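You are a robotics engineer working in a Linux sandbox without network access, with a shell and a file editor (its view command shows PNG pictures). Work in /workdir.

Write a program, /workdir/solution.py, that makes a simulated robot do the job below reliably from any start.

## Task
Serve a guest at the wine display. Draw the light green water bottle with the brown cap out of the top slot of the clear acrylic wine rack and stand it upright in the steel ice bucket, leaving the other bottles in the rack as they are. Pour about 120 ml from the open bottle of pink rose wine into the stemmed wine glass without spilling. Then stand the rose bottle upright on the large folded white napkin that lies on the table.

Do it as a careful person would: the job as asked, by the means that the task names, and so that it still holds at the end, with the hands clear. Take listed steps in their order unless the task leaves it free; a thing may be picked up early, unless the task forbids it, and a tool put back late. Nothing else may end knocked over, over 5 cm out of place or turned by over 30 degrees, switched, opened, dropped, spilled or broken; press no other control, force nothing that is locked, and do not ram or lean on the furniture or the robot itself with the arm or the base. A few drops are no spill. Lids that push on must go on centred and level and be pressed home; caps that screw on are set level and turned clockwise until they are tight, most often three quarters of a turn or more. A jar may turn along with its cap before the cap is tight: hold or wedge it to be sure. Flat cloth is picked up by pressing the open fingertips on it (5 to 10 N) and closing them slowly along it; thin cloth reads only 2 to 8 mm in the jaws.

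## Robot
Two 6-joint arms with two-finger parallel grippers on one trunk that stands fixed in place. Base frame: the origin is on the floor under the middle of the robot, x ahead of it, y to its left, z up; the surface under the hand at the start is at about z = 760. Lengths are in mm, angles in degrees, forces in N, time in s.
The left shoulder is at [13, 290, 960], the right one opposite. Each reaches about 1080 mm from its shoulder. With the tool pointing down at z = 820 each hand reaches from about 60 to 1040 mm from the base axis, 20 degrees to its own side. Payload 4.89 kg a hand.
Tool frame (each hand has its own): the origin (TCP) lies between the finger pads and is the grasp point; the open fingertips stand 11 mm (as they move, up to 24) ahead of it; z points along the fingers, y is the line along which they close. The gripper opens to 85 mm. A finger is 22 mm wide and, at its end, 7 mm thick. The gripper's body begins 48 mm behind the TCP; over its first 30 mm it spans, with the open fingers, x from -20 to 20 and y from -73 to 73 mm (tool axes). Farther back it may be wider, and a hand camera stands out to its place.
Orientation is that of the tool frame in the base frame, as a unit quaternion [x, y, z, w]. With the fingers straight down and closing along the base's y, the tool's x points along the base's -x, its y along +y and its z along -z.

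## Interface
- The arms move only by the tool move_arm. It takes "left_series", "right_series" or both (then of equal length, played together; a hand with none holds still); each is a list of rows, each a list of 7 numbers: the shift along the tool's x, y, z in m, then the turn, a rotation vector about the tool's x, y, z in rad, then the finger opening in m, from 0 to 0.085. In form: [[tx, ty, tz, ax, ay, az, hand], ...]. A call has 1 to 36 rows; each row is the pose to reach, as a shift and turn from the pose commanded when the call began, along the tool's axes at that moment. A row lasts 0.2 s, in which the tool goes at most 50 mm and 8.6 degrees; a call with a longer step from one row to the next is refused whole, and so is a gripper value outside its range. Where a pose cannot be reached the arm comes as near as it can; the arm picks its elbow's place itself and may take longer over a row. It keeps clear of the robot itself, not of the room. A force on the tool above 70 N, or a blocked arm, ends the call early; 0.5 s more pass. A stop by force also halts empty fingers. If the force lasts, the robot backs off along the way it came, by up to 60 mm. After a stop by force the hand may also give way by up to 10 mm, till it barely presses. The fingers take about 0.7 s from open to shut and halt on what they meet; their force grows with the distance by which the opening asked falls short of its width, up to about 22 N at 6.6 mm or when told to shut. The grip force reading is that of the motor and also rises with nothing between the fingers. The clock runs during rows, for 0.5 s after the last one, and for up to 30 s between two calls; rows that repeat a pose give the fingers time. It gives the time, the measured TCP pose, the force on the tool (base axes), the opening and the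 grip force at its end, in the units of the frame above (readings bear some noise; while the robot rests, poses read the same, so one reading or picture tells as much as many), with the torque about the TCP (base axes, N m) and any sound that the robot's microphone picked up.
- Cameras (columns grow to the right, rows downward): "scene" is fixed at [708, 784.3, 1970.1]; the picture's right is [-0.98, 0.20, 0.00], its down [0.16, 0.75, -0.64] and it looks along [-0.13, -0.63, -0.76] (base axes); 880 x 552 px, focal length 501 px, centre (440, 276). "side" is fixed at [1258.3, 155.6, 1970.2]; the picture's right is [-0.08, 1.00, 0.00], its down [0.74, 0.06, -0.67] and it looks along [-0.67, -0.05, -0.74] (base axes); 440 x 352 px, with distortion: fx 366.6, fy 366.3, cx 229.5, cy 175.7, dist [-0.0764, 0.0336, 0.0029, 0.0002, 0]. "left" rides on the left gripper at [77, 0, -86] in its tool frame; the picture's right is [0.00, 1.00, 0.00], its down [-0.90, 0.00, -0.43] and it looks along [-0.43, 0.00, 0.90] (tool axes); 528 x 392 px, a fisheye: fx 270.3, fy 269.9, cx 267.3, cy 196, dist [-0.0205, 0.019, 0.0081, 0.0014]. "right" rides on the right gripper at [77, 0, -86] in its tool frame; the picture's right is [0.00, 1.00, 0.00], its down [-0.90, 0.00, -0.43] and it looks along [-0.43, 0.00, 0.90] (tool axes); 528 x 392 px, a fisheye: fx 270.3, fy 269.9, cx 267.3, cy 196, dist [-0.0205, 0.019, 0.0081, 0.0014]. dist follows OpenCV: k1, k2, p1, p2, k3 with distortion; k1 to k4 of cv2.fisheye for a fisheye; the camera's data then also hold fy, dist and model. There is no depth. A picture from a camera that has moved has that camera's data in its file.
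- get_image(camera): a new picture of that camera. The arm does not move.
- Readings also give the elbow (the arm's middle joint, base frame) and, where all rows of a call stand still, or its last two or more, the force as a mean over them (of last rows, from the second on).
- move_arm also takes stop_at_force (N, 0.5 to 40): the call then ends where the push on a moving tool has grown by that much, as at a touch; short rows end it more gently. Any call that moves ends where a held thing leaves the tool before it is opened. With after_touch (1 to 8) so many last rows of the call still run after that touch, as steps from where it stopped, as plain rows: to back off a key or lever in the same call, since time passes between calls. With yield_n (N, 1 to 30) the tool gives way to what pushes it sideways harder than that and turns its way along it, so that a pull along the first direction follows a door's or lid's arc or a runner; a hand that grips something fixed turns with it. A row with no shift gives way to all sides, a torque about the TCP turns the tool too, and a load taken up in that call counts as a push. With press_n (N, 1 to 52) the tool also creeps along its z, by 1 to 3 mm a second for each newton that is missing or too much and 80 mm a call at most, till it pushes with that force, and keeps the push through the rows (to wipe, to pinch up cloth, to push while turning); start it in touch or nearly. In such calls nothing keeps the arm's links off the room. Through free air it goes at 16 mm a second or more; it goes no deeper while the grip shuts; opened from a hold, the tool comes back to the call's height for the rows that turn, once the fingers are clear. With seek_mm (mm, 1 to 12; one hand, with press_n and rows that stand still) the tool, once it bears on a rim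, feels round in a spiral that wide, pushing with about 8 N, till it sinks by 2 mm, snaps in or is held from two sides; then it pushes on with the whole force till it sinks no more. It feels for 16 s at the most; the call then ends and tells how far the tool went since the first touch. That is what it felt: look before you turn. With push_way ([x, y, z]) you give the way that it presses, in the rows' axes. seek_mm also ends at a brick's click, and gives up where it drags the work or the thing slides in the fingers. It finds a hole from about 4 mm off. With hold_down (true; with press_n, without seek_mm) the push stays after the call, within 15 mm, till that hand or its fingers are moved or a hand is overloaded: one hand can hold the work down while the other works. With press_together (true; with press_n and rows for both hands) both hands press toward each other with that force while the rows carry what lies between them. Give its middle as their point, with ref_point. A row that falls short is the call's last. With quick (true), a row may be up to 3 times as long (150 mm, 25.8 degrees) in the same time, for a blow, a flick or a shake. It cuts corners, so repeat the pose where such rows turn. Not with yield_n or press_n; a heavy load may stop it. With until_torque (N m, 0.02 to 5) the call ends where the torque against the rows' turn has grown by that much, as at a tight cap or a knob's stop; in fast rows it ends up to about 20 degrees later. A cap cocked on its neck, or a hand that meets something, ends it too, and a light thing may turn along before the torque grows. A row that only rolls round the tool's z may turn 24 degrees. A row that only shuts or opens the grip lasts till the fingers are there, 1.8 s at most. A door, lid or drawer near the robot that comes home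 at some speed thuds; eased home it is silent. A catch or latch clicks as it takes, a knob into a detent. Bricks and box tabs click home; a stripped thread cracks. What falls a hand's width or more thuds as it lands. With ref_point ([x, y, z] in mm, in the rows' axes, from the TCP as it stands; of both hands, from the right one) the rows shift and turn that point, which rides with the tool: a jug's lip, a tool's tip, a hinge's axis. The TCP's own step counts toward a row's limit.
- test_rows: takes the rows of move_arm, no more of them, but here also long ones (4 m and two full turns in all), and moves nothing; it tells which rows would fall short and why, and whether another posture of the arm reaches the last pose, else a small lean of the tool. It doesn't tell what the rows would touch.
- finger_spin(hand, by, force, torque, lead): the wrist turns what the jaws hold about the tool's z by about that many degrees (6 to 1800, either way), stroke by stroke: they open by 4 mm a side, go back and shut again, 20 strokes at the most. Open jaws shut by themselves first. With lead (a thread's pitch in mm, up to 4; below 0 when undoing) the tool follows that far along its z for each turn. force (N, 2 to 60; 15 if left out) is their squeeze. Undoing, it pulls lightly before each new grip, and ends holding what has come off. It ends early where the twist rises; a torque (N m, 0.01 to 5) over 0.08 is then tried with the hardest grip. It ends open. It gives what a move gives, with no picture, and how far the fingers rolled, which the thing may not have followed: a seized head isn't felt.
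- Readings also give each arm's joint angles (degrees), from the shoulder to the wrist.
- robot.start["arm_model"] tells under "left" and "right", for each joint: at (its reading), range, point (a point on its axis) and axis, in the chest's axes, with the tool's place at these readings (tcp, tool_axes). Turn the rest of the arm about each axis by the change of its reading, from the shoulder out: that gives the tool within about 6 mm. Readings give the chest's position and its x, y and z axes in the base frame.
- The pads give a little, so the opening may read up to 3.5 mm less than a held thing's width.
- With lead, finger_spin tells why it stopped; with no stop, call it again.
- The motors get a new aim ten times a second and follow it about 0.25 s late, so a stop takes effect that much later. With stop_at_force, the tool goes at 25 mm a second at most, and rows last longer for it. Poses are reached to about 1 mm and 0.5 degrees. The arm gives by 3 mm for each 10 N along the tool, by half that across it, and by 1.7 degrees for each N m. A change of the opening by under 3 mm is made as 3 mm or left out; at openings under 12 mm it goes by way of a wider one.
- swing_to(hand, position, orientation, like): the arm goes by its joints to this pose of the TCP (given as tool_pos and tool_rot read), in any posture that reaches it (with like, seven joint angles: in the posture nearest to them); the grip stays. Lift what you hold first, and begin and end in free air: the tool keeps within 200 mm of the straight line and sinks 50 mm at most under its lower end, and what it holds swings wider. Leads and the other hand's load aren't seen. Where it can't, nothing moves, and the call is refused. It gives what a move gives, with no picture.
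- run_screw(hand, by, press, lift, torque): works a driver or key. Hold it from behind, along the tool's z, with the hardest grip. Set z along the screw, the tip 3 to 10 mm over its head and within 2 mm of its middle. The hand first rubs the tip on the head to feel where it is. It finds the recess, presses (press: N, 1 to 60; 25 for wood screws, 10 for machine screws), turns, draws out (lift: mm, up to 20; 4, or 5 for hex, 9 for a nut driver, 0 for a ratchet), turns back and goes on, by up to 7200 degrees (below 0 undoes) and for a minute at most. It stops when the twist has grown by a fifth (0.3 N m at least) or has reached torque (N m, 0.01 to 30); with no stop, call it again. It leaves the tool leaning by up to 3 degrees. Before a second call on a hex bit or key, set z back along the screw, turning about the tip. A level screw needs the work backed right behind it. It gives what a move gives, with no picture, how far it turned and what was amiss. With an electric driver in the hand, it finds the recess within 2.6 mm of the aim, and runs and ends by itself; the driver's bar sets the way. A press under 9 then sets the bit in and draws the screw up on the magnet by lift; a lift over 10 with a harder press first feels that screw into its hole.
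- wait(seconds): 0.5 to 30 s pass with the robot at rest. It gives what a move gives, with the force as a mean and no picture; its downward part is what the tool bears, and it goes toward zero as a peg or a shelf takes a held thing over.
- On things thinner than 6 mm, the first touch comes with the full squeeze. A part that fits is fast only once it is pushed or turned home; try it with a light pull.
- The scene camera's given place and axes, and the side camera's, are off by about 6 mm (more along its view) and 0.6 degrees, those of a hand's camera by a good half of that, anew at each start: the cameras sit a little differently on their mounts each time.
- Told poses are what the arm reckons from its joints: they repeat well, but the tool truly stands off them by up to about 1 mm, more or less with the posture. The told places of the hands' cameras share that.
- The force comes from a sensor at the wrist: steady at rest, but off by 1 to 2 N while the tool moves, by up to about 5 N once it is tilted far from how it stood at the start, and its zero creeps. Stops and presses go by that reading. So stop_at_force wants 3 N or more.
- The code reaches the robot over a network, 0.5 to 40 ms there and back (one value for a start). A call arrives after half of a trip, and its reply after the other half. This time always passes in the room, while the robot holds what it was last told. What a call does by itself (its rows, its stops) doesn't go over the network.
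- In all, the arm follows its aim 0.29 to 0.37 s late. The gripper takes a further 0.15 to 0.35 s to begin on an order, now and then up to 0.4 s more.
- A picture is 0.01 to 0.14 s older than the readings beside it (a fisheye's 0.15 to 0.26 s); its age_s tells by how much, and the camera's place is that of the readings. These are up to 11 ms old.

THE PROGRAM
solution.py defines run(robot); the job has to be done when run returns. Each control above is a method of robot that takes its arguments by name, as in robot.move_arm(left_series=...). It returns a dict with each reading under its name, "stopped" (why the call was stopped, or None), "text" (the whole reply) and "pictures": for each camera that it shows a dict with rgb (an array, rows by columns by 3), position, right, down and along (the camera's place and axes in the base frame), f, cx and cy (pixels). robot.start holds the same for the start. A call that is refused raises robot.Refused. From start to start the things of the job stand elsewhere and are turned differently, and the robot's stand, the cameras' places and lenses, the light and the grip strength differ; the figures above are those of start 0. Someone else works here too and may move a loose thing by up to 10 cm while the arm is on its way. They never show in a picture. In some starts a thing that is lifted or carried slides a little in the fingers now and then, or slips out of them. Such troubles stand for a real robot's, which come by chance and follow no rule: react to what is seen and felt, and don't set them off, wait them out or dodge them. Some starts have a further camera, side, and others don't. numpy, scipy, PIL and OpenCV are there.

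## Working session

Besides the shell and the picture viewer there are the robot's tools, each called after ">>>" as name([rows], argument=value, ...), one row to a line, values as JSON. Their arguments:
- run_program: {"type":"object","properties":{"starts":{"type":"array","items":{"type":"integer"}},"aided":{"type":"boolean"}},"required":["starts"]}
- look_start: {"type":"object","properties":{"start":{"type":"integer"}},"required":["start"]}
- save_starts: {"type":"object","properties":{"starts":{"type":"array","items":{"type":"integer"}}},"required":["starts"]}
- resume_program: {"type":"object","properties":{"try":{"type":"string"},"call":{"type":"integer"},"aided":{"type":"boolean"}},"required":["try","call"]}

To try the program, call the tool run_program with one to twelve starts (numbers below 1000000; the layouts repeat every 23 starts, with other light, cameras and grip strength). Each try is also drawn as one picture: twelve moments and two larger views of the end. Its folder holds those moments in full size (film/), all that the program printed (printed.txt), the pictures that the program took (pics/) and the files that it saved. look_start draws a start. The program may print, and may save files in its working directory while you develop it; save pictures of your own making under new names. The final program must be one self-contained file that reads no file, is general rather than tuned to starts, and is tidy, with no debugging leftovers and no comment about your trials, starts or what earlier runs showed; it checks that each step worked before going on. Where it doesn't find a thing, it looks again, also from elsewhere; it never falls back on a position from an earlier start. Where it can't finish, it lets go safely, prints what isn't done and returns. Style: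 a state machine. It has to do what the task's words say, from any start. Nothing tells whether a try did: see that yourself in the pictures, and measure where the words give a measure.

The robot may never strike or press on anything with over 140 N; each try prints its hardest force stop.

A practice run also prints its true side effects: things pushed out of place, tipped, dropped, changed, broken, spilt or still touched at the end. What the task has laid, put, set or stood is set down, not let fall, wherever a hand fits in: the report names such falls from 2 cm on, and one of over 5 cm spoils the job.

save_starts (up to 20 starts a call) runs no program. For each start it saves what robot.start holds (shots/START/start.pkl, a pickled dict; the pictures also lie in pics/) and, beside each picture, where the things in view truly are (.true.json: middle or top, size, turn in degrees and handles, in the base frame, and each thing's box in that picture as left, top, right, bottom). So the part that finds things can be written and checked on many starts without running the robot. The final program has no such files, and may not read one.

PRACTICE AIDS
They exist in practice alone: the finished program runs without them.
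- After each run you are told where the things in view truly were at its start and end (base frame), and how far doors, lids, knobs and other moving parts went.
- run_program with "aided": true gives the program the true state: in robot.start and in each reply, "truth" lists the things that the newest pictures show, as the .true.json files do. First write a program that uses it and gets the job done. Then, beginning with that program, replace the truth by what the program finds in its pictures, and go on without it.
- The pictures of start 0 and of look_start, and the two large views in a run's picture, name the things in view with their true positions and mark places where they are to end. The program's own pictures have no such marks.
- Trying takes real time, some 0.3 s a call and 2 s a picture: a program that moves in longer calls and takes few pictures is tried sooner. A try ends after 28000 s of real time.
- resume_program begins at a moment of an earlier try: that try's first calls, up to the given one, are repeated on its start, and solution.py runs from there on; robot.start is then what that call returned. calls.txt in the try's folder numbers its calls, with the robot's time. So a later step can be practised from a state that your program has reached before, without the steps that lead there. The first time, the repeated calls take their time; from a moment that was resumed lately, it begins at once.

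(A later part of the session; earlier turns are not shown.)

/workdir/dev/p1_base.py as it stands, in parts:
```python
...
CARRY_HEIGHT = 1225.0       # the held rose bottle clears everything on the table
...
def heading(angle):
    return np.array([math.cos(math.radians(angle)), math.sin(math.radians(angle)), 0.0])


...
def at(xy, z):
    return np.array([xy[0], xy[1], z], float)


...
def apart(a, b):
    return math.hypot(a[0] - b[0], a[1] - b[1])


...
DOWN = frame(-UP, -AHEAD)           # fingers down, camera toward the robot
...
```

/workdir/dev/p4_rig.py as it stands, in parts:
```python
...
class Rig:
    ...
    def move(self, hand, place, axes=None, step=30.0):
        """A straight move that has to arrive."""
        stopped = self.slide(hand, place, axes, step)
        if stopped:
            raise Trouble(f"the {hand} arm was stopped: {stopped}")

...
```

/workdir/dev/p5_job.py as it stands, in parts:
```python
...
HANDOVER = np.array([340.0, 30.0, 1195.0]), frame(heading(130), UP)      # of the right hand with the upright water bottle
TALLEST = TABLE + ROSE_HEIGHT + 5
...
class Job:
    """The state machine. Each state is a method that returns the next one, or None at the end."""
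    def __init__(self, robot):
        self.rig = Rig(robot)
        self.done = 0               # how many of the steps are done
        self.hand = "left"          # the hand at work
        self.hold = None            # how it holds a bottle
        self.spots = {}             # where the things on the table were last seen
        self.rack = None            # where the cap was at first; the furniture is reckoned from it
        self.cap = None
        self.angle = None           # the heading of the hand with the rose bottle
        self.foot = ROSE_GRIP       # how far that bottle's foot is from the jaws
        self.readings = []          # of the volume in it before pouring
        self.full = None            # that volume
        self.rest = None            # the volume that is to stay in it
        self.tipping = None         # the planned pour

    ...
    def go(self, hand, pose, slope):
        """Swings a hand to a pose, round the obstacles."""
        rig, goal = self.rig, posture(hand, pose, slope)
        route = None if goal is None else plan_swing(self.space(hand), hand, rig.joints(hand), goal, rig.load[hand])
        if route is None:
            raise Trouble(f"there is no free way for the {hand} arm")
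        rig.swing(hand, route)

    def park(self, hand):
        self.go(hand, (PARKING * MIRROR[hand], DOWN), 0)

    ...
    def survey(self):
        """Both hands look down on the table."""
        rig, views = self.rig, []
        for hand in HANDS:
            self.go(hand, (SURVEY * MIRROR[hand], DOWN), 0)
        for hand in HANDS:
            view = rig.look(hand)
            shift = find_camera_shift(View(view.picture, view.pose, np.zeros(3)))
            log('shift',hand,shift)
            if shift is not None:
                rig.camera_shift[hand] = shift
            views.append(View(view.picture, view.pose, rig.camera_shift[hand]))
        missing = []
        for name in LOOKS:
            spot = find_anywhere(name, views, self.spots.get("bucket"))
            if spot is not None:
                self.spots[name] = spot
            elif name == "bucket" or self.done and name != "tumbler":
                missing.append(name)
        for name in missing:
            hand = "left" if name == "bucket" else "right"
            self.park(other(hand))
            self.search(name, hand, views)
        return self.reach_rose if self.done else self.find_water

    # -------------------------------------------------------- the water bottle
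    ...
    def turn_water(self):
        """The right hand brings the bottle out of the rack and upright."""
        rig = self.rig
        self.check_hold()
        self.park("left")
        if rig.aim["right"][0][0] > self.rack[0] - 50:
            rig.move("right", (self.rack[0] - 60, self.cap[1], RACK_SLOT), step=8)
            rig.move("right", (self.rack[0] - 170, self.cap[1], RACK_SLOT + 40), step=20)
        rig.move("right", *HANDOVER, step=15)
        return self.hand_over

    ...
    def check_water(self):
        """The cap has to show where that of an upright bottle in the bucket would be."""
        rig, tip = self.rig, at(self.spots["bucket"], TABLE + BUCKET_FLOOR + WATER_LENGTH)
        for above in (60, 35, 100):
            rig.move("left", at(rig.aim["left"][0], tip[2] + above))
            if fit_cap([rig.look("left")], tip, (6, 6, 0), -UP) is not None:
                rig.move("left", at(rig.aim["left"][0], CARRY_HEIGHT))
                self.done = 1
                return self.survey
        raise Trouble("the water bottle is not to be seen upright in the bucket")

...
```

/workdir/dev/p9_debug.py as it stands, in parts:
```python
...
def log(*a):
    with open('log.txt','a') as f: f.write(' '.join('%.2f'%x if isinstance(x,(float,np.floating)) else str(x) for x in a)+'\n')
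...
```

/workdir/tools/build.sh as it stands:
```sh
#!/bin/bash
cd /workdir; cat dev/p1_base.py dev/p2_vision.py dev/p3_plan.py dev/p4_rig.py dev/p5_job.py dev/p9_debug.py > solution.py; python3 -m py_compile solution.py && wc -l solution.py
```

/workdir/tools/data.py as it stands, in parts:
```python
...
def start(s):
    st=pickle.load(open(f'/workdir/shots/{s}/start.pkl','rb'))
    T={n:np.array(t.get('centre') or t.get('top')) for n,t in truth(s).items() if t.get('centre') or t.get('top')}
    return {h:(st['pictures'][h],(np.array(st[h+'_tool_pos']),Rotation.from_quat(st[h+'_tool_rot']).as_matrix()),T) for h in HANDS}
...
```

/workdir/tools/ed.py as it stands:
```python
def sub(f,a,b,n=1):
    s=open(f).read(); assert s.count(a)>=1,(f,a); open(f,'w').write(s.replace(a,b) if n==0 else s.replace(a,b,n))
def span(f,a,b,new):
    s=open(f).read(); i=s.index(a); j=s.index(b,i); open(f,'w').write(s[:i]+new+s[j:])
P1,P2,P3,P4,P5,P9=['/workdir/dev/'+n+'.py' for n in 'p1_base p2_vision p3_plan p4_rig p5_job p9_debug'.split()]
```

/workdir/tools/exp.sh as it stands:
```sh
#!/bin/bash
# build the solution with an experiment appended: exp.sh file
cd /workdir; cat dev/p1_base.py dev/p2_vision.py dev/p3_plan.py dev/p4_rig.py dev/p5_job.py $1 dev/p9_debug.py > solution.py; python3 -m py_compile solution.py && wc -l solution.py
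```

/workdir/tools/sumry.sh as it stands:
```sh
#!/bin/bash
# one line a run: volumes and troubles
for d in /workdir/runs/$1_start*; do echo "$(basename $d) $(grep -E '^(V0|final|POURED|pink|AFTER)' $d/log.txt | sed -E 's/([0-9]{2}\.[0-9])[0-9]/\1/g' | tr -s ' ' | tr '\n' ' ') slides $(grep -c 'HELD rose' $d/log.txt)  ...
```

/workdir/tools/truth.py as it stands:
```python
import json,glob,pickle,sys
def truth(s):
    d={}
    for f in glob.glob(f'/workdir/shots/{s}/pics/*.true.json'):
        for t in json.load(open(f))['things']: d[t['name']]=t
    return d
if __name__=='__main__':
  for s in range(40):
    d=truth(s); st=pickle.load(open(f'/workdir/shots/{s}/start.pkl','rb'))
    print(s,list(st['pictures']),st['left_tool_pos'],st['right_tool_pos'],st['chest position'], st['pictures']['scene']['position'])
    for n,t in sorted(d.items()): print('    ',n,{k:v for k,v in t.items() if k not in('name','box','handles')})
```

>>> run_program(starts=[0,1,2,3,4,5,7,8,9,10,12,13], aided=true)

```text
start 0: the program ran to its end; ended at 89 s after 52 calls; force stops 0; side effects: spilled 115 ml or g; travel rose is still touched; something was spilt; picture: runs/020_start0/film.png
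truly, at the start (base frame, mm): mineral water bottle middle [846.0, -3.0, 1203.0], turned 90.0 degrees; wine bucket top [404.0, 431.0, 764.0], turned 124.0 degrees; rose wine bottle middle [287.0, 174.0, 908.0], turned -5.0 degrees; wine glass middle [527.0, -45.0, 862.0], turned 146.0 degrees; folded napkin middle [340.0, -276.0, 763.0], turned 82.0 degrees
truly, at the end (base frame, mm): mineral water bottle middle [846.0, -3.0, 1203.0], turned 90.0 degrees; wine bucket top [404.0, 431.0, 764.0], turned 124.0 degrees; rose wine bottle middle [289.0, 32.0, 1249.0], turned -23.0 degrees; wine glass middle [527.0, -45.0, 862.0], turned 146.0 degrees; folded napkin middle [340.0, -276.0, 763.0], turned 82.0 degrees; screw cap middle [712.0, -3.0, 1202.0], turned 90.0 degrees; screw cap middle [703.0, 73.0, 1127.0], turned 90.0 degrees; foil capsule middle [734.0, -3.0, 1051.0], turned 90.0 degrees; foil capsule middle [719.0, -80.0, 979.0], turned 90.0 degrees; screw cap middle [721.0, -3.0, 900.0], turned 90.0 degrees; white wine bottle middle [848.0, 73.0, 1128.0], turned 90.0 degrees; acrylic wine rack middle [896.0, -3.0, 1072.0], turned -90.0 degrees; marble board middle [901.0, -23.0, 1312.0], turned -88.0 degrees; gold-topped wine bottle middle [857.0, -3.0, 1051.0], turned 90.0 degrees; cocktail napkin middle [901.0, 37.0, 1321.0], its own corners [[848.0, 87.0, 1319.0], [847.0, 85.0, 1320.0], [848.0, 84.0, 1320.0], [850.0, 86.0, 1321.0]], 26% lying open; cocktail napkin middle [901.0, -81.0, 1321.0], its own corners [[848.0, -31.0, 1319.0], [847.0, -33.0, 1320.0], [848.0, -34.0, 1320.0], [850.0, -32.0, 1321.0]], 26% lying open
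truly, parts that move: ice bucket handle turns from 93 (shut) to -93 (open) degrees: 93 at the start, 93 to 93 on the way, 93 at the end
Not done: the rose bottle stands on the napkin

start 1: the program ran to its end; ended at 90 s after 53 calls; force stops 0; side effects: spilled 136 ml or g; travel rose is still touched; something was spilt; picture: runs/020_start1/film.png
truly, at the start (base frame, mm): mineral water bottle middle [846.0, 47.0, 1203.0], turned 90.0 degrees; wine bucket top [504.0, 252.0, 764.0], turned -84.0 degrees; rose wine bottle middle [418.0, 19.0, 908.0], turned 107.0 degrees; wine glass middle [574.0, 58.0, 862.0], turned -25.0 degrees; folded napkin middle [372.0, -360.0, 763.0], turned 155.0 degrees
truly, at the end (base frame, mm): mineral water bottle middle [846.0, 47.0, 1203.0], turned 90.0 degrees; wine bucket top [504.0, 252.0, 764.0], turned -84.0 degrees; rose wine bottle middle [337.0, 129.0, 1241.0], turned 117.0 degrees; wine glass middle [574.0, 58.0, 862.0], turned -25.0 degrees; folded napkin middle [372.0, -360.0, 763.0], turned 155.0 degrees; screw cap middle [712.0, 47.0, 1202.0], turned 90.0 degrees; screw cap middle [703.0, 123.0, 1127.0], turned 90.0 degrees; foil capsule middle [734.0, 47.0, 1051.0], turned 90.0 degrees; foil capsule middle [719.0, -30.0, 979.0], turned 90.0 degrees; white wine bottle middle [848.0, 123.0, 1128.0], turned 90.0 degrees; acrylic wine rack middle [896.0, 47.0, 1072.0], turned -90.0 degrees; marble board middle [901.0, 27.0, 1312.0], turned -88.0 degrees; screw cap middle [721.0, 47.0, 900.0], turned 90.0 degrees; cocktail napkin middle [901.0, 87.0, 1321.0], its own corners [[848.0, 137.0, 1319.0], [847.0, 135.0, 1320.0], [848.0, 134.0, 1320.0], [850.0, 136.0, 1321.0]], 26%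 lying open; gold-topped wine bottle middle [857.0, 47.0, 1051.0], turned 90.0 degrees; cocktail napkin middle [901.0, -31.0, 1321.0], its own corners [[848.0, 19.0, 1319.0], [847.0, 17.0, 1320.0], [848.0, 16.0, 1320.0], [850.0, 18.0, 1321.0]], 26% lying open
truly, parts that move: ice bucket handle turns from 93 (shut) to -93 (open) degrees: 93 at the start, 93 to 93 on the way, 93 at the end
Not done: the rose bottle stands on the napkin

start 2: the program ran to its end; ended at 88 s after 49 calls; force stops 0; side effects: spilled 127 ml or g; travel rose is still touched; something was spilt; picture: runs/020_start2/film.png
truly, at the start (base frame, mm): mineral water bottle middle [796.0, -3.0, 1203.0], turned 90.0 degrees; wine bucket top [433.0, 176.0, 764.0], turned 81.0 degrees; rose wine bottle middle [227.0, 72.0, 908.0], turned 90.0 degrees; wine glass middle [512.0, -57.0, 862.0], turned -25.0 degrees; folded napkin middle [322.0, -143.0, 763.0], turned -28.0 degrees; screw cap middle [662.0, -3.0, 1202.0], turned 90.0 degrees
truly, at the end (base frame, mm): mineral water bottle middle [796.0, -3.0, 1203.0], turned 90.0 degrees; wine bucket top [433.0, 176.0, 764.0], turned 81.0 degrees; rose wine bottle middle [268.0, -111.0, 1248.0], turned 61.0 degrees; wine glass middle [512.0, -57.0, 862.0], turned -25.0 degrees; folded napkin middle [322.0, -143.0, 763.0], turned -28.0 degrees; screw cap middle [662.0, -3.0, 1202.0], turned 90.0 degrees; screw cap middle [653.0, 73.0, 1127.0], turned 90.0 degrees; foil capsule middle [684.0, -3.0, 1051.0], turned 90.0 degrees; foil capsule middle [669.0, -80.0, 979.0], turned 90.0 degrees; screw cap middle [671.0, -3.0, 900.0], turned 90.0 degrees; white wine bottle middle [798.0, 73.0, 1128.0],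 turned 90.0 degrees; marble board middle [851.0, -23.0, 1312.0], turned -88.0 degrees; acrylic wine rack middle [846.0, -3.0, 1072.0], turned -90.0 degrees; cocktail napkin middle [851.0, -81.0, 1321.0], its own corners [[798.0, -31.0, 1319.0], [797.0, -33.0, 1320.0], [798.0, -34.0, 1320.0], [800.0, -32.0, 1321.0]], 26% lying open; gold-topped wine bottle middle [807.0, -3.0, 1051.0], turned 90.0 degrees; cocktail napkin middle [851.0, 37.0, 1321.0], its own corners [[798.0, 87.0, 1319.0], [797.0, 85.0, 1320.0], [798.0, 84.0, 1320.0], [800.0, 86.0, 1321.0]], 26% lying open
truly, parts that move: ice bucket handle turns from 93 (shut) to -93 (open) degrees: 93 at the start, 93 to 93 on the way, 93 at the end
Not done: the rose bottle stands on the napkin

start 3: the program ran to its end; ended at 85 s after 45 calls; force stops 0; side effects: spilled 111 ml or g; travel rose is still touched; something was spilt; picture: runs/020_start3/film.png
truly, at the start (base frame, mm): mineral water bottle middle [846.0, -3.0, 1203.0], turned 90.0 degrees; wine bucket top [475.0, 161.0, 764.0], turned -79.0 degrees; rose wine bottle middle [308.0, -38.0, 908.0], turned 171.0 degrees; wine glass middle [517.0, -18.0, 862.0], turned -122.0 degrees; folded napkin middle [382.0, -295.0, 763.0], turned -65.0 degrees
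truly, at the end (base frame, mm): mineral water bottle middle [846.0, -3.0, 1203.0], turned 90.0 degrees; wine bucket top [475.0, 161.0, 764.0], turned -79.0 degrees; rose wine bottle middle [415.0, -246.0, 1245.0], turned -168.0 degrees; wine glass middle [517.0, -18.0, 862.0], turned -122.0 degrees; folded napkin middle [382.0, -295.0, 763.0], turned -65.0 degrees; screw cap middle [712.0, -3.0, 1202.0], turned 90.0 degrees; screw cap middle [703.0, 74.0, 1127.0], turned 90.0 degrees; foil capsule middle [734.0, -3.0, 1051.0], turned 90.0 degrees; foil capsule middle [719.0, -79.0, 979.0], turned 90.0 degrees; screw cap middle [721.0, -3.0, 900.0], turned 90.0 degrees; white wine bottle middle [848.0, 74.0, 1128.0], turned 90.0 degrees; ice bucket handle middle [417.0, 151.0, 927.0], turned to 93.0 degrees (shut 93.0, open -93.0); acrylic wine rack middle [896.0, -3.0, 1072.0], turned -90.0 degrees; marble board middle [901.0, -23.0, 1312.0], turned -88.0 degrees; gold-topped wine bottle middle [857.0, -3.0, 1051.0], turned 90.0 degrees; cocktail napkin middle [901.0, 37.0, 1321.0], its own corners [[848.0, 87.0, 1319.0], [847.0, 85.0, 1320.0], [848.0, 84.0, 1320.0], [850.0, 86.0, 1321.0]], 26% lying open
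truly, parts that move: ice bucket handle turns from 93 (shut) to -93 (open) degrees: 93 at the start, 93 to 93 on the way, 93 at the end
Not done: the rose bottle stands on the napkin

start 4: the program ran to its end; ended at 87 s after 50 calls; force stops 0; side effects: spilled 120 ml or g; travel rose is still touched; something was spilt; picture: runs/020_start4/film.png
truly, at the start (base frame, mm): mineral water bottle middle [846.0, -53.0, 1203.0], turned 90.0 degrees; wine bucket top [430.0, 239.0, 764.0], turned 25.0 degrees; rose wine bottle middle [483.0, 42.0, 908.0], turned 54.0 degrees; wine glass middle [624.0, -104.0, 862.0], turned 153.0 degrees; folded napkin middle [355.0, -189.0, 763.0], turned -155.0 degrees; screw cap middle [712.0, -53.0, 1202.0], turned 90.0 degrees; foil capsule middle [719.0, -129.0, 979.0], turned 90.0 degrees; foil capsule middle [734.0, -53.0, 1051.0], turned 90.0 degrees; screw cap middle [703.0, 24.0, 1127.0], turned 90.0 degrees; cocktail napkin middle [901.0, -131.0, 1321.0], its own corners [[848.0, -81.0, 1319.0], [847.0, -83.0, 1320.0], [848.0, -84.0, 1320.0], [850.0, -82.0, 1321.0]], 26% lying open; marble board middle [901.0, -73.0, 1312.0], turned -88.0 degrees
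truly, at the end (base frame, mm): mineral water bottle middle [846.0, -53.0, 1203.0], turned 90.0 degrees; wine bucket top [430.0, 239.0, 764.0], turned 25.0 degrees; rose wine bottle middle [397.0, -4.0, 1249.0], turned 49.0 degrees; wine glass middle [624.0, -104.0, 862.0], turned 153.0 degrees; folded napkin middle [355.0, -189.0, 763.0], turned -155.0 degrees; screw cap middle [712.0, -53.0, 1202.0], turned 90.0 degrees; screw cap middle [703.0, 24.0, 1127.0], turned 90.0 degrees; foil capsule middle [734.0, -53.0, 1051.0], turned 90.0 degrees; marble board middle [901.0, -73.0, 1312.0], turned -88.0 degrees; cocktail napkin middle [901.0, -13.0, 1321.0], its own corners [[848.0, 37.0, 1319.0], [847.0, 35.0, 1320.0], [848.0, 34.0, 1320.0], [850.0, 36.0, 1321.0]], 26% lying open; cocktail napkin middle [901.0, -131.0, 1321.0], its own corners [[848.0, -81.0, 1319.0], [847.0, -83.0, 1320.0], [848.0, -84.0, 1320.0], [850.0, -82.0, 1321.0]], 26% lying open; foil capsule middle [719.0, -129.0, 979.0], turned 90.0 degrees; white wine bottle middle [848.0, 24.0, 1128.0], turned 90.0 degrees; acrylic wine rack middle [896.0, -53.0, 1072.0], turned -90.0 degrees; ice bucket handle middle [454.0, 185.0, 927.0], turned to 93.0 degrees (shut 93.0, open -93.0); gold-topped wine bottle middle [857.0, -53.0, 1051.0], turned 90.0 degrees
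truly, parts that move: ice bucket handle turns from 93 (shut) to -93 (open) degrees: 93 at the start, 93 to 93 on the way, 93 at the end
Not done: the rose bottle stands on the napkin

start 5: the program ran to its end; ended at 98 s after 54 calls; force stops 0; side effects: spilled 129 ml or g; travel rose is still touched; something was spilt; picture: runs/020_start5/film.png
truly, at the start (base frame, mm): mineral water bottle middle [846.0, -103.0, 1203.0], turned 90.0 degrees; wine bucket top [327.0, 293.0, 764.0], turned -28.0 degrees; rose wine bottle middle [361.0, -121.0, 908.0], turned -111.0 degrees; wine glass middle [658.0, 8.0, 862.0], turned -177.0 degrees; folded napkin middle [371.0, -325.0, 763.0], turned -16.0 degrees; bottle opener middle [800.0, 225.0, 1247.0], turned -15.0 degrees; wooden block sign middle [780.0, 430.0, 1265.0], turned -86.0 degrees; bottle stopper middle [780.0, 385.0, 1073.0], turned -80.0 degrees; bottle stopper middle [785.0, 265.0, 1009.0], turned -102.0 degrees; ice bucket handle middle [298.0, 241.0, 927.0], turned to 93.0 degrees (shut 93.0, open -93.0); screw cap middle [703.0, -27.0, 1127.0], turned 90.0 degrees; ice bucket middle [327.0, 293.0, 855.0], turned -28.0 degrees; screw cap middle [712.0, -103.0, 1202.0], turned 90.0 degrees; whisky bottle middle [780.0, 385.0, 943.0], turned -80.0 degrees; stemless wine glass middle [790.0, 620.0, 1289.0], turned -80.0 degrees
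truly, at the end (base frame, mm): mineral water bottle middle [846.0, -103.0, 1203.0], turned 90.0 degrees; rose wine bottle middle [490.0, -178.0, 1249.0], turned -124.0 degrees; wine glass middle [658.0, 8.0, 862.0], turned -177.0 degrees; folded napkin middle [371.0, -325.0, 763.0], turned -16.0 degrees; screw cap middle [703.0, -27.0, 1127.0], turned 90.0 degrees; screw cap middle [712.0, -103.0, 1202.0], turned 90.0 degrees; foil capsule middle [734.0, -103.0, 1051.0], turned 90.0 degrees; bottle opener middle [800.0, 225.0, 1247.0], turned -15.0 degrees; white wine bottle middle [848.0, -27.0, 1128.0], turned 90.0 degrees; foil capsule middle [719.0, -180.0, 979.0], turned 90.0 degrees; bottle stopper middle [785.0, 265.0, 1009.0], turned -102.0 degrees; screw cap middle [721.0, -103.0, 900.0], turned 90.0 degrees; cocktail napkin middle [901.0, -63.0, 1321.0], its own corners [[848.0, -13.0, 1319.0], [847.0, -15.0, 1320.0], [848.0, -16.0, 1320.0], [850.0, -14.0, 1321.0]], 26% lying open; acrylic wine rack middle [896.0, -103.0, 1072.0], turned -90.0 degrees; gold-topped wine bottle middle [857.0, -103.0, 1051.0], turned 90.0 degrees; marble board middle [901.0, -123.0, 1312.0], turned -88.0 degrees
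truly, parts that move: ice bucket handle turns from 93 (shut) to -93 (open) degrees: 93 at the start, 93 to 93 on the way, 93 at the end
Not done: the rose bottle stands on the napkin

start 7: the program ran to its end; ended at 89 s after 48 calls; force stops 0; side effects: spilled 123 ml or g; travel rose is still touched; something was spilt; picture: runs/020_start7/film.png
truly, at the start (base frame, mm): mineral water bottle middle [846.0, -53.0, 1203.0], turned 90.0 degrees; wine bucket top [358.0, 285.0, 764.0], turned 90.0 degrees; rose wine bottle middle [280.0, -21.0, 908.0], turned 29.0 degrees; wine glass middle [576.0, -31.0, 862.0], turned -164.0 degrees; folded napkin middle [366.0, -261.0, 763.0], turned 47.0 degrees
truly, at the end (base frame, mm): mineral water bottle middle [846.0, -53.0, 1203.0], turned 90.0 degrees; rose wine bottle middle [459.0, -239.0, 1236.0], turned 33.0 degrees; wine glass middle [576.0, -31.0, 862.0], turned -164.0 degrees; folded napkin middle [366.0, -261.0, 763.0], turned 47.0 degrees; screw cap middle [703.0, 23.0, 1127.0], turned 90.0 degrees; screw cap middle [712.0, -53.0, 1202.0], turned 90.0 degrees; foil capsule middle [734.0, -53.0, 1051.0], turned 90.0 degrees; foil capsule middle [719.0, -130.0, 979.0], turned 90.0 degrees; white wine bottle middle [848.0, 23.0, 1128.0], turned 90.0 degrees; screw cap middle [721.0, -53.0, 900.0], turned 90.0 degrees; bottle opener middle [800.0, 275.0, 1247.0], turned -15.0 degrees; acrylic wine rack middle [896.0, -53.0, 1072.0], turned -90.0 degrees; cocktail napkin middle [901.0, -13.0, 1321.0], its own corners [[848.0, 37.0, 1319.0], [847.0, 35.0, 1320.0], [848.0, 34.0, 1320.0], [850.0, 36.0, 1321.0]], 26% lying open; marble board middle [901.0, -73.0, 1312.0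], turned -88.0 degrees; gold-topped wine bottle middle [857.0, -53.0, 1051.0], turned 90.0 degrees; cocktail napkin middle [901.0, -131.0, 1321.0], its own corners [[848.0, -81.0, 1319.0], [847.0, -83.0, 1320.0], [848.0, -84.0, 1320.0], [850.0, -82.0, 1321.0]], 26% lying open
truly, parts that move: ice bucket handle turns from 93 (shut) to -93 (open) degrees: 93 at the start, 93 to 93 on the way, 93 at the end
Not done: the rose bottle stands on the napkin

start 8: the program ran to its end; ended at 89 s after 49 calls; force stops 0; side effects: spilled 129 ml or g; travel rose is still touched; something was spilt; picture: runs/020_start8/film.png
truly, at the start (base frame, mm): mineral water bottle middle [846.0, -3.0, 1203.0], turned 90.0 degrees; wine bucket top [441.0, 357.0, 764.0], turned -101.0 degrees; rose wine bottle middle [298.0, 65.0, 908.0], turned -168.0 degrees; wine glass middle [620.0, 8.0, 862.0], turned -6.0 degrees; folded napkin middle [341.0, -408.0, 763.0], turned 138.0 degrees
truly, at the end (base frame, mm): mineral water bottle middle [846.0, -3.0, 1203.0], turned 90.0 degrees; wine bucket top [441.0, 357.0, 764.0], turned -101.0 degrees; rose wine bottle middle [473.0, -193.0, 1248.0], turned -170.0 degrees; wine glass middle [620.0, 8.0, 862.0], turned -6.0 degrees; folded napkin middle [341.0, -408.0, 763.0], turned 138.0 degrees; screw cap middle [703.0, 73.0, 1127.0], turned 90.0 degrees; screw cap middle [712.0, -3.0, 1202.0], turned 90.0 degrees; foil capsule middle [734.0, -3.0, 1051.0], turned 90.0 degrees; foil capsule middle [719.0, -80.0, 979.0], turned 90.0 degrees; white wine bottle middle [848.0, 73.0, 1128.0], turned 90.0 degrees; acrylic wine rack middle [896.0, -3.0, 1072.0], turned -90.0 degrees; cocktail napkin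 middle [901.0, 37.0, 1321.0], its own corners [[848.0, 87.0, 1319.0], [847.0, 85.0, 1320.0], [848.0, 84.0, 1320.0], [850.0, 86.0, 1321.0]], 26% lying open; screw cap middle [721.0, -3.0, 900.0], turned 90.0 degrees; marble board middle [901.0, -23.0, 1312.0], turned -88.0 degrees; bottle opener middle [800.0, 325.0, 1247.0], turned -15.0 degrees; gold-topped wine bottle middle [857.0, -3.0, 1051.0], turned 90.0 degrees
truly, parts that move: ice bucket handle turns from 93 (shut) to -93 (open) degrees: 93 at the start, 93 to 93 on the way, 93 at the end
Not done: the rose bottle stands on the napkin

start 9: the program ran to its end; ended at 88 s after 49 calls; force stops 0; side effects: spilled 120 ml or g; travel rose is still touched; something was spilt; picture: runs/020_start9/film.png
truly, at the start (base frame, mm): mineral water bottle middle [846.0, -3.0, 1203.0], turned 90.0 degrees; wine bucket top [424.0, 317.0, 764.0], turned -54.0 degrees; rose wine bottle middle [562.0, -21.0, 908.0], turned 105.0 degrees; wine glass middle [517.0, 94.0, 862.0], turned 95.0 degrees; folded napkin middle [321.0, -219.0, 763.0], turned 48.0 degrees; screw cap middle [712.0, -3.0, 1202.0], turned 90.0 degrees; foil capsule middle [719.0, -79.0, 979.0], turned 90.0 degrees; foil capsule middle [734.0, -3.0, 1051.0], turned 90.0 degrees; screw cap middle [703.0, 74.0, 1127.0], turned 90.0 degrees; cocktail napkin middle [901.0, -81.0, 1321.0], its own corners [[848.0, -31.0, 1319.0], [847.0, -33.0, 1320.0], [848.0, -34.0, 1320.0], [850.0, -32.0, 1321.0]], 26% lying open
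truly, at the end (base frame, mm): mineral water bottle middle [846.0, -3.0, 1203.0], turned 90.0 degrees; wine bucket top [424.0, 317.0, 764.0], turned -54.0 degrees; rose wine bottle middle [267.0, 95.0, 1247.0], turned 122.0 degrees; wine glass middle [517.0, 94.0, 862.0], turned 95.0 degrees; folded napkin middle [321.0, -219.0, 763.0], turned 48.0 degrees; screw cap middle [703.0, 74.0, 1127.0], turned 90.0 degrees; screw cap middle [712.0, -3.0, 1202.0], turned 90.0 degrees; foil capsule middle [734.0, -3.0, 1051.0], turned 90.0 degrees; bottle opener middle [800.0, 325.0, 1247.0], turned -15.0 degrees; white wine bottle middle [848.0, 74.0, 1128.0], turned 90.0 degrees; screw cap middle [721.0, -3.0, 900.0], turned 90.0 degrees; ice bucket handle middle [376.0, 283.0, 927.0], turned to 93.0 degrees (shut 93.0, open -93.0); cocktail napkin middle [901.0, 37.0, 1321.0], its own corners [[848.0, 87.0, 1319.0], [847.0, 85.0, 1320.0], [848.0, 84.0, 1320.0], [850.0, 86.0, 1321.0]], 26% lying open; acrylic wine rack middle [896.0, -3.0, 1072.0], turned -90.0 degrees; bottle stopper middle [785.0, 365.0, 1009.0], turned -102.0 degrees; gold-topped wine bottle middle [857.0, -3.0, 1051.0], turned 90.0 degrees
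truly, parts that move: ice bucket handle turns from 93 (shut) to -93 (open) degrees: 93 at the start, 93 to 93 on the way, 93 at the end
Not done: the rose bottle stands on the napkin

start 10: the program ran to its end; ended at 94 s after 48 calls; force stops 0; side effects: spilled 123 ml or g; travel rose is still touched; something was spilt; picture: runs/020_start10/film.png
truly, at the start (base frame, mm): mineral water bottle middle [896.0, -53.0, 1203.0], turned 90.0 degrees; wine bucket top [505.0, 172.0, 764.0], turned 20.0 degrees; rose wine bottle middle [417.0, -21.0, 908.0], turned -54.0 degrees; wine glass middle [596.0, -3.0, 862.0], turned -23.0 degrees; folded napkin middle [390.0, -416.0, 763.0], turned 59.0 degrees; bottle opener middle [850.0, 275.0, 1247.0], turned -15.0 degrees; ice bucket handle middle [525.0, 116.0, 927.0], turned to 93.0 degrees (shut 93.0, open -93.0); screw cap middle [753.0, 23.0, 1127.0], turned 90.0 degrees; wooden block sign middle [830.0, 480.0, 1265.0], turned -86.0 degrees; bottle stopper middle [830.0, 435.0, 1073.0], turned -80.0 degrees; bottle stopper middle [835.0, 315.0, 1009.0], turned -102.0 degrees; ice bucket middle [505.0, 172.0, 855.0], turned 20.0 degrees; screw cap middle [762.0, -53.0, 1202.0], turned 90.0 degrees
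truly, at the end (base frame, mm): mineral water bottle middle [896.0, -53.0, 1203.0], turned 90.0 degrees; wine bucket top [505.0, 172.0, 764.0], turned 20.0 degrees; rose wine bottle middle [378.0, -127.0, 1245.0], turned -52.0 degrees; wine glass middle [596.0, -3.0, 862.0], turned -23.0 degrees; folded napkin middle [390.0, -416.0, 763.0], turned 59.0 degrees; screw cap middle [753.0, 23.0, 1127.0], turned 90.0 degrees; screw cap middle [762.0, -53.0, 1202.0], turned 90.0 degrees; foil capsule middle [784.0, -53.0, 1051.0], turned 90.0 degrees; foil capsule middle [769.0, -130.0, 979.0], turned 90.0 degrees; ice bucket handle middle [525.0, 116.0, 927.0], turned to 93.0 degrees (shut 93.0, open -93.0); white wine bottle middle [898.0, 23.0, 1128.0], turned 90.0 degrees; screw cap middle [771.0, -53.0, 900.0], turned 90.0 degrees; bottle opener middle [850.0, 275.0, 1247.0], turned -15.0 degrees; acrylic wine rack middle [946.0, -53.0, 1072.0], turned -90.0 degrees; cocktail napkin middle [951.0, -13.0, 1321.0], its own corners [[898.0, 37.0, 1319.0], [897.0, 35.0, 1320.0], [898.0, 34.0, 1320.0], [900.0, 36.0, 1321.0]], 26% lying open; marble board middle [951.0, -73.0, 1312.0], turned -88.0 degrees
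truly, parts that move: ice bucket handle turns from 93 (shut) to -93 (open) degrees: 93 at the start, 93 to 93 on the way, 93 at the end
Not done: the rose bottle stands on the napkin

start 12: the program ran to its end; ended at 86 s after 47 calls; force stops 0; side effects: spilled 103 ml or g; travel rose is still touched; something was spilt; picture: runs/020_start12/film.png
truly, at the start (base frame, mm): mineral water bottle middle [796.0, 47.0, 1203.0], turned 90.0 degrees; wine bucket top [523.0, 177.0, 764.0], turned -126.0 degrees; rose wine bottle middle [233.0, 210.0, 908.0], turned -9.0 degrees; wine glass middle [504.0, -36.0, 862.0], turned 9.0 degrees; folded napkin middle [330.0, -195.0, 763.0], turned 82.0 degrees; screw cap middle [662.0, 47.0, 1202.0], turned 90.0 degrees; foil capsule middle [669.0, -29.0, 979.0], turned 90.0 degrees; foil capsule middle [684.0, 47.0, 1051.0], turned 90.0 degrees; cocktail napkin middle [851.0, -31.0, 1321.0], its own corners [[798.0, 19.0, 1319.0], [797.0, 17.0, 1320.0], [798.0, 16.0, 1320.0], [800.0, 18.0, 1321.0]], 26% lying open; screw cap middle [653.0, 124.0, 1127.0], turned 90.0 degrees; tumbler middle [530.0, -360.0, 806.0], turned -90.0 degrees
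truly, at the end (base frame, mm): mineral water bottle middle [796.0, 47.0, 1203.0], turned 90.0 degrees; wine bucket top [523.0, 177.0, 764.0], turned -126.0 degrees; rose wine bottle middle [279.0, 65.0, 1241.0], turned -51.0 degrees; wine glass middle [504.0, -36.0, 862.0], turned 9.0 degrees; folded napkin middle [330.0, -195.0, 763.0], turned 82.0 degrees; screw cap middle [662.0, 47.0, 1202.0], turned 90.0 degrees; screw cap middle [653.0, 124.0, 1127.0], turned 90.0 degrees; foil capsule middle [684.0, 47.0, 1051.0], turned 90.0 degrees; foil capsule middle [669.0, -29.0, 979.0], turned 90.0 degrees; screw cap middle [671.0, 47.0, 900.0], turned 90.0 degrees; marble board middle [851.0, 27.0, 1312.0], turned -88.0 degrees; acrylic wine rack middle [846.0, 47.0, 1072.0], turned -90.0 degrees; white wine bottle middle [798.0, 124.0, 1128.0], turned 90.0 degrees; cocktail napkin middle [851.0, -31.0, 1321.0], its own corners [[798.0, 19.0, 1319.0], [797.0, 17.0, 1320.0], [798.0, 16.0, 1320.0], [800.0, 18.0, 1321.0]], 26% lying open; gold-topped wine bottle middle [807.0, 47.0, 1051.0], turned 90.0 degrees; cocktail napkin middle [851.0, 87.0, 1321.0], its own corners [[798.0, 137.0, 1319.0], [797.0, 135.0, 1320.0], [798.0, 134.0, 1320.0], [800.0, 136.0, 1321.0]], 26% lying open
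truly, parts that move: ice bucket handle turns from 93 (shut) to -93 (open) degrees: 93 at the start, 93 to 93 on the way, 93 at the end
Not done: the rose bottle stands on the napkin

start 13: the program ran to its end; ended at 102 s after 55 calls; force stops 0; side effects: spilled 123 ml or g; travel rose is still touched; something was spilt; picture: runs/020_start13/film.png
truly, at the start (base frame, mm): mineral water bottle middle [846.0, -3.0, 1203.0], turned 90.0 degrees; wine bucket top [433.0, 336.0, 764.0], turned 175.0 degrees; rose wine bottle middle [430.0, -97.0, 908.0], turned 149.0 degrees; wine glass middle [622.0, -89.0, 862.0], turned 131.0 degrees; folded napkin middle [318.0, -288.0, 763.0], turned 9.0 degrees
truly, at the end (base frame, mm): mineral water bottle middle [846.0, -3.0, 1203.0], turned 90.0 degrees; wine bucket top [433.0, 336.0, 764.0], turned 175.0 degrees; rose wine bottle middle [435.0, 77.0, 1248.0], turned -168.0 degrees; wine glass middle [622.0, -89.0, 862.0], turned 131.0 degrees; folded napkin middle [318.0, -288.0, 763.0], turned 9.0 degrees; screw cap middle [712.0, -3.0, 1202.0], turned 90.0 degrees; screw cap middle [703.0, 74.0, 1127.0], turned 90.0 degrees; foil capsule middle [734.0, -3.0, 1051.0], turned 90.0 degrees; foil capsule middle [719.0, -79.0, 979.0], turned 90.0 degrees; marble board middle [901.0, -23.0, 1312.0], turned -88.0 degrees; white wine bottle middle [848.0, 74.0, 1128.0], turned 90.0 degrees; acrylic wine rack middle [896.0, -3.0, 1072.0], turned -90.0 degrees; cocktail napkin middle [901.0, -81.0, 1321.0], its own corners [[848.0, -31.0, 1319.0], [847.0, -33.0, 1320.0], [848.0, -34.0, 1320.0], [850.0, -32.0, 1321.0]], 26% lying open; gold-topped wine bottle middle [857.0, -3.0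, 1051.0], turned 90.0 degrees; cocktail napkin middle [901.0, 37.0, 1321.0], its own corners [[848.0, 87.0, 1319.0], [847.0, 85.0, 1320.0], [848.0, 84.0, 1320.0], [850.0, 86.0, 1321.0]], 26% lying open; screw cap middle [721.0, -3.0, 900.0], turned 90.0 degrees
truly, parts that move: ice bucket handle turns from 93 (shut) to -93 (open) degrees: 93 at the start, 93 to 93 on the way, 93 at the end
Not done: the rose bottle stands on the napkin
```

```bash
cd /workdir; tools/build.sh; tools/sumry.sh 020; for s in 0 1 2 3 4 5 7 8 9 10 12 13; do python3 - $s <<'E'
import sys,re
s=sys.argv[1]; L=open(f'/workdir/runs/020_start{s}/log.txt').read().split('\n')
true={'0':115,'1':136,'2':127,'3':111,'4':120,'5':129,'7':123,'8':129,'9':120,'10':123,'12':103,'13':123}[s]
f=[l for l in L if l.startswith('final')][0].split(); cr=[l.split()[1:] for l in L if l.startswith('creep')]
t=[l for l in L if 'HELD rose' in l]
print(s,true,'d=%.2f'%(float(f[2])-float(f[1])),cr,[l for l in L if l.startswith('pour plan')], [l.split()[2] for l in L if l.startswith('held')])
E
done
```

```text
1403 solution.py
020_start0 V0 597.6 [601.1 597.6 593.9 597.7 ] final 84.9 84.9 POURED 116.1  slides 1 0 
020_start1 V0 620.6 [620.5 620.5 619.1 622.4] final 84.4 84.7 POURED 140.6  slides 3 0 
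020_start10 V0 684.3 [684.0 684.0 684.6 684.5] final 82.7 82.7 POURED 112.1  slides 2 0 
020_start12 V0 530.3 [534.1 532.3 530.8 524. ] final 86.5 86.4 POURED 105.4  slides 3 0 
020_start13 V0 661.3 [658.3 659.9 667.7 659.2] final 83.4 83.3 POURED 123.0  slides 1 0 
020_start2 V0 631.2 [609.9 632.8 631.2 629.7] final 84.1 84.0 POURED 126.0  slides 1 0 
020_start3 V0 658.8 [658.3 658.3 659.4 659.1] final 83.4 83.3 POURED 105.3  slides 2 0 
020_start4 V0 505.5 [511.2 507.6 506.4 496.6] final 87.0 87.0 POURED None  slides 1 0 
020_start5 V0 668.5 [669.1 669.1 668.4 667.4] final 83.2 83.3 POURED 120.1  slides 1 0 
020_start7 V0 578.7 [579.9 581.7 573.7 579.6] final 85.4 85.6 POURED 122.5  slides 2 0 
020_start8 V0 596.7 [594.0 597.6 597.9 597.2] final 84.9 85.1 POURED 122.2  slides 1 0 
020_start9 V0 534.6 [542.9 537.6 530.0 528.0] final 86.4 86.4 POURED 139.4  slides 1 0 
0 115 d=0.00 [['-0.20', '-0.48'], ['-0.10', '-0.34'], ['0.00', '-0.34'], ['0.10', '-0.16'], ['0.20', '-0.00']] ['pour plan 44.34 72 1'] ['124.50', '123.50', '123.50', '123.00', '123.00', '123.00']
1 136 d=0.33 [['-0.20', '-0.17'], ['-0.10', '-0.17'], ['0.00', '-0.17'], ['0.10', '-0.17'], ['0.20', '-0.17'], ['0.30', '0.34']] ['pour plan 44.79 72 1'] ['129.00', '128.00', '126.50', '125.00', '125.50', '125.50']
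2 127 d=-0.10 [['-0.20', '-0.46'], ['-0.10', '-0.17'], ['0.00', '-0.17'], ['0.10', '0.06']] ['pour plan 43.87 102 1'] ['126.50', '125.00', '125.00', '125.50', '124.50', '125.50']
3 111 d=-0.12 [['-0.20', '-0.53'], ['-0.10', '-0.05']] ['pour plan 44.37 156 1'] ['125.00', '124.50', '130.00', '130.00', '128.50', '129.00']
4 120 d=-0.03 [['-0.20', '-0.36'], ['-0.10', '-0.36'], ['0.00', '-0.03']] ['pour plan 44.88 66 1'] ['126.50', '125.50', '125.50', '123.50', '124.00', '123.50']
5 129 d=0.16 [['-0.20', '-0.21'], ['-0.10', '-0.21'], ['0.00', '-0.21'], ['0.10', '-0.21'], ['0.20', '0.16']] ['pour plan 44.64 138 1'] ['125.00', '125.50', '125.00', '123.50', '124.00', '123.50']
7 123 d=0.20 [['-0.20', '-0.21'], ['-0.10', '-0.21'], ['0.00', '-0.21'], ['0.10', '0.20']] ['pour plan 45.00 150 1'] ['125.00', '125.00', '137.00', '136.00', '136.00', '136.00']
8 129 d=0.12 [['-0.20', '-0.21'], ['-0.10', '-0.32'], ['0.00', '-0.32'], ['0.10', '0.12']] ['pour plan 44.97 144 1'] ['126.50', '126.00', '126.00', '125.00', '126.50', '126.00']
9 120 d=0.02 [['-0.20', '-0.47'], ['-0.10', '-0.47'], ['0.00', '0.02']] ['pour plan 44.40 90 1'] ['122.50', '122.50', '123.00', '121.50', '123.00', '123.00']
10 123 d=0.00 [['-0.20', '-0.26'], ['-0.10', '-0.26'], ['0.00', '0.08']] ['pour plan 45.00 120 1'] ['124.50', '125.50', '126.00', '127.00', '126.50', '126.50']
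12 103 d=-0.06 [['-0.20', '-0.06']] ['pour plan 43.68 66 1'] ['127.50', '125.50', '131.00', '130.00', '130.00', '130.50']
13 123 d=-0.02 [['-0.20', '-0.54'], ['-0.10', '-0.33'], ['0.00', '-0.33'], ['0.10', '-0.03']] ['pour plan 43.71 48 1'] ['127.50', '126.00', '128.00', '123.50', '124.00', '123.00']
```

```bash
cd /workdir; python3 - <<'E'
import glob,re,numpy as np
true={'0':115,'1':136,'2':127,'3':111,'4':120,'5':129,'7':123,'8':129,'9':120,'10':123,'12':103,'13':123}
rows=[]
for d in sorted(glob.glob('runs/01[78]_*')+glob.glob('runs/020_*')):
    L=open(d+'/log.txt').read().split('\n')
    if '017_start214' in d: continue
    i=[k for k,l in enumerate(L) if l.startswith('final')]
    if not i: continue
    f=L[i[0]].split(); dd=float(f[2])-float(f[1])
    held=[l for l in L[:i[0]] if 'HELD rose' in l]; x=[float(h.split('[')[1].split()[0]) for h in held]
    heldall=[l for l in L if 'HELD rose' in l]
    a=[l.split()[1] for l in L if l.startswith('AFTER')]; p=[l.split()[1] for l in L if l.startswith('POURED')]
    g=[l.split() for l in L if l.startswith('take')][-1]; V0=[l.split()[1] for l in L if l.startswith('V0')][0]
    foot=[float(l.split()[2]) for l in L[:i[0]] if l.startswith('held')][-1]
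    way=[l.split()[-1] for l in L if l.startswith('pour plan')][-1]
    n=len([l for l in L if l.startswith('creep')])
    v=true[d.split('start')[1]] if '020' in d else (float(a[0])+10 if a and a[0]!='None' else np.nan)
    print(d[5:],'v %.0f'%v,'d %.2f'%dd,'res %.0f'%(v-120-35*dd),'slide %.0f'%(x[0]-x[-1]),'foot',foot,'grip',g[1],g[3],'V0',V0,'way',way,'creeps',n,'POURED',p[0])
E
```

```text
017_start117 v nan d -0.11 res nan slide 0 foot 124.0 grip right 22.80 V0 501.13 way 1 creeps 2 POURED 102.99
017_start141 v 133 d 0.43 res -2 slide 10 foot 135.0 grip right 38.50 V0 658.52 way 1 creeps 5 POURED 123.16
017_start165 v 121 d -0.01 res 2 slide 0 foot 124.5 grip right 20.70 V0 686.13 way 1 creeps 3 POURED 112.05
017_start189 v 128 d 0.40 res -6 slide 0 foot 124.0 grip right 20.60 V0 491.55 way 1 creeps 5 POURED 135.58
017_start238 v 113 d -0.09 res -4 slide 10 foot 135.0 grip right 38.00 V0 592.99 way 1 creeps 1 POURED 122.09
017_start262 v 119 d -0.01 res -0 slide 3 foot 125.0 grip right 28.10 V0 535.92 way 1 creeps 3 POURED 125.09
017_start286 v 106 d -0.05 res -12 slide 0 foot 124.5 grip right 35.60 V0 535.14 way 1 creeps 3 POURED 93.95
017_start312 v 114 d -0.14 res -1 slide 5 foot 128.5 grip right 42.40 V0 541.00 way -1 creeps 2 POURED 135.13
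017_start336 v 126 d -0.05 res 8 slide 0 foot 125.0 grip right 26.90 V0 602.83 way 1 creeps 2 POURED 120.15
017_start360 v nan d 0.19 res nan slide 9 foot 134.0 grip right 24.30 V0 509.71 way 1 creeps 5 POURED 129.06
017_start384 v 123 d -0.08 res 5 slide 0 foot 123.0 grip right 41.70 V0 604.43 way 1 creeps 3 POURED 127.39
018_start1 v 111 d -0.17 res -3 slide 0 foot 122.5 grip right 34.90 V0 622.59 way 1 creeps 3 POURED 107.52
018_start214 v 125 d -0.09 res 8 slide 0 foot 127.5 grip right 31.50 V0 587.29 way 1 creeps 3 POURED 117.02
018_start6 v 128 d 0.38 res -6 slide 7 foot 131.5 grip left 43.70 V0 699.31 way -1 creeps 5 POURED 111.43
020_start0 v 115 d 0.00 res -5 slide 0 foot 123.0 grip right 21.80 V0 597.60 way 1 creeps 5 POURED 116.13
020_start1 v 136 d 0.33 res 4 slide 5 foot 125.5 grip right 35.40 V0 620.64 way 1 creeps 6 POURED 140.64
020_start10 v 123 d 0.00 res 3 slide 0 foot 126.5 grip right 24.70 V0 684.35 way 1 creeps 3 POURED 112.11
020_start12 v 103 d -0.06 res -15 slide 6 foot 130.0 grip right 44.60 V0 530.35 way 1 creeps 1 POURED 105.46
020_start13 v 123 d -0.02 res 4 slide 0 foot 124.0 grip right 42.40 V0 661.31 way 1 creeps 4 POURED 123.04
020_start2 v 127 d -0.10 res 10 slide 0 foot 124.5 grip right 39.90 V0 631.28 way 1 creeps 4 POURED 126.06
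020_start3 v 111 d -0.12 res -5 slide 3 foot 128.5 grip right 34.00 V0 658.81 way 1 creeps 2 POURED 105.36
020_start4 v 120 d -0.03 res 1 slide 0 foot 124.0 grip right 34.90 V0 505.51 way 1 creeps 3 POURED None
020_start5 v 129 d 0.16 res 3 slide 0 foot 124.0 grip right 38.40 V0 668.56 way 1 creeps 5 POURED 120.15
020_start7 v 123 d 0.20 res -4 slide 14 foot 136.0 grip right 36.30 V0 578.77 way 1 creeps 4 POURED 122.55
020_start8 v 129 d 0.12 res 5 slide 0 foot 126.5 grip right 41.70 V0 596.70 way 1 creeps 4 POURED 122.23
020_start9 v 120 d 0.02 res -1 slide 0 foot 123.0 grip right 43.80 V0 534.67 way 1 creeps 3 POURED 139.49
```

```bash
cd /workdir; python3 - <<'E'
exec(open('tools/ed.py').read())
sub(P5,'''        self.cap = None
''','''        self.cap = None             # where it is now, as long as the bottle lies in the rack
''')
sub(P5,'''        return self.reach_rose if self.done else self.find_water
''','''        return self.reach_rose if self.done else self.find_water if self.racked else self.check_water
''')
sub(P5,'''        self.angle = None           #''','''        self.racked = True          # whether it does
        self.angle = None           #''')
sub(P5,'''        rig.move("right", *HANDOVER, step=15)
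''','''        self.racked = False
        rig.move("right", *HANDOVER, step=15)
''')
sub(P5,'''        for above in (60, 35, 100):
''','''        if rig.aim["left"][0][2] > TALLEST:
            self.park("right")
            self.go("left", (at(tip, CARRY_HEIGHT), DOWN), 0)
        for above in (60, 35, 100):
''')
E
cat > dev/e8.py <<'E'


_survey=Job.survey
def survey(self):
    nxt=_survey(self); E=self.__dict__.setdefault('E',{})
    T=self.rig.robot.T; rng=np.random.default_rng(int(abs(self.rig.robot.start['right_tool_pos'][0]*1000)))
    R=dict(rose=38,bucket=86,glass=41,napkin=100,tumbler=40)
    def shift(name):
        for _ in range(1000):
            p=self.spots[name]+heading(rng.uniform(0,360))[:2]*rng.uniform(35,100)
            if all(apart(p,self.spots[k])>R[name]+R[k]+25 for k in self.spots if k!=name) and 215<p[0]-R[name]*.5 and p[0]+R[name]<T['mineral water bottle'][0]*0+690: break
        log('FAKE',name,self.spots[name],p); self.spots[name]=p; E[name]=1
    if self.done==0 and 'bucket' not in E: shift('bucket')
    elif self.done==1 and 'rose' not in E: shift('rose')
    elif self.done==1 and 'glass' not in E: shift('glass'); shift('napkin')
    return nxt
Job.survey=survey
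E
tools/exp.sh dev/e8.py; timeout 300 python3 tools/mock.py 0 6;  timeout 300 python3 tools/mock.py --slip:x:place_water 0
```

```text
1425 solution.py
0 ok 112 right (1, 'take_body', 'right') t 231 calls 118 pics 31 cpu 2  []
6 ok 114 left (1, 'take_body', 'right') t 220 calls 113 pics 31 cpu 2  []
0 FAIL 0 right (-4, 'give_up', 'right') t 303 calls 168 pics 37 cpu 3  ['place_water: the water bottle has slipped out of the jaws', 'grip_rose: the rose bottle is not properly between the jaws', 'grip_rose: the rose bottle is not properly between the jaws', 'grip_rose: the rose bottle is not properly between the jaws', 'grip_rose: the rose bottle is not properly between the jaws', 'grip_rose: the rose bottle is not properly between the jaws', 'Not done: the wine is poured; the rose bottle stands on the napkin']
```

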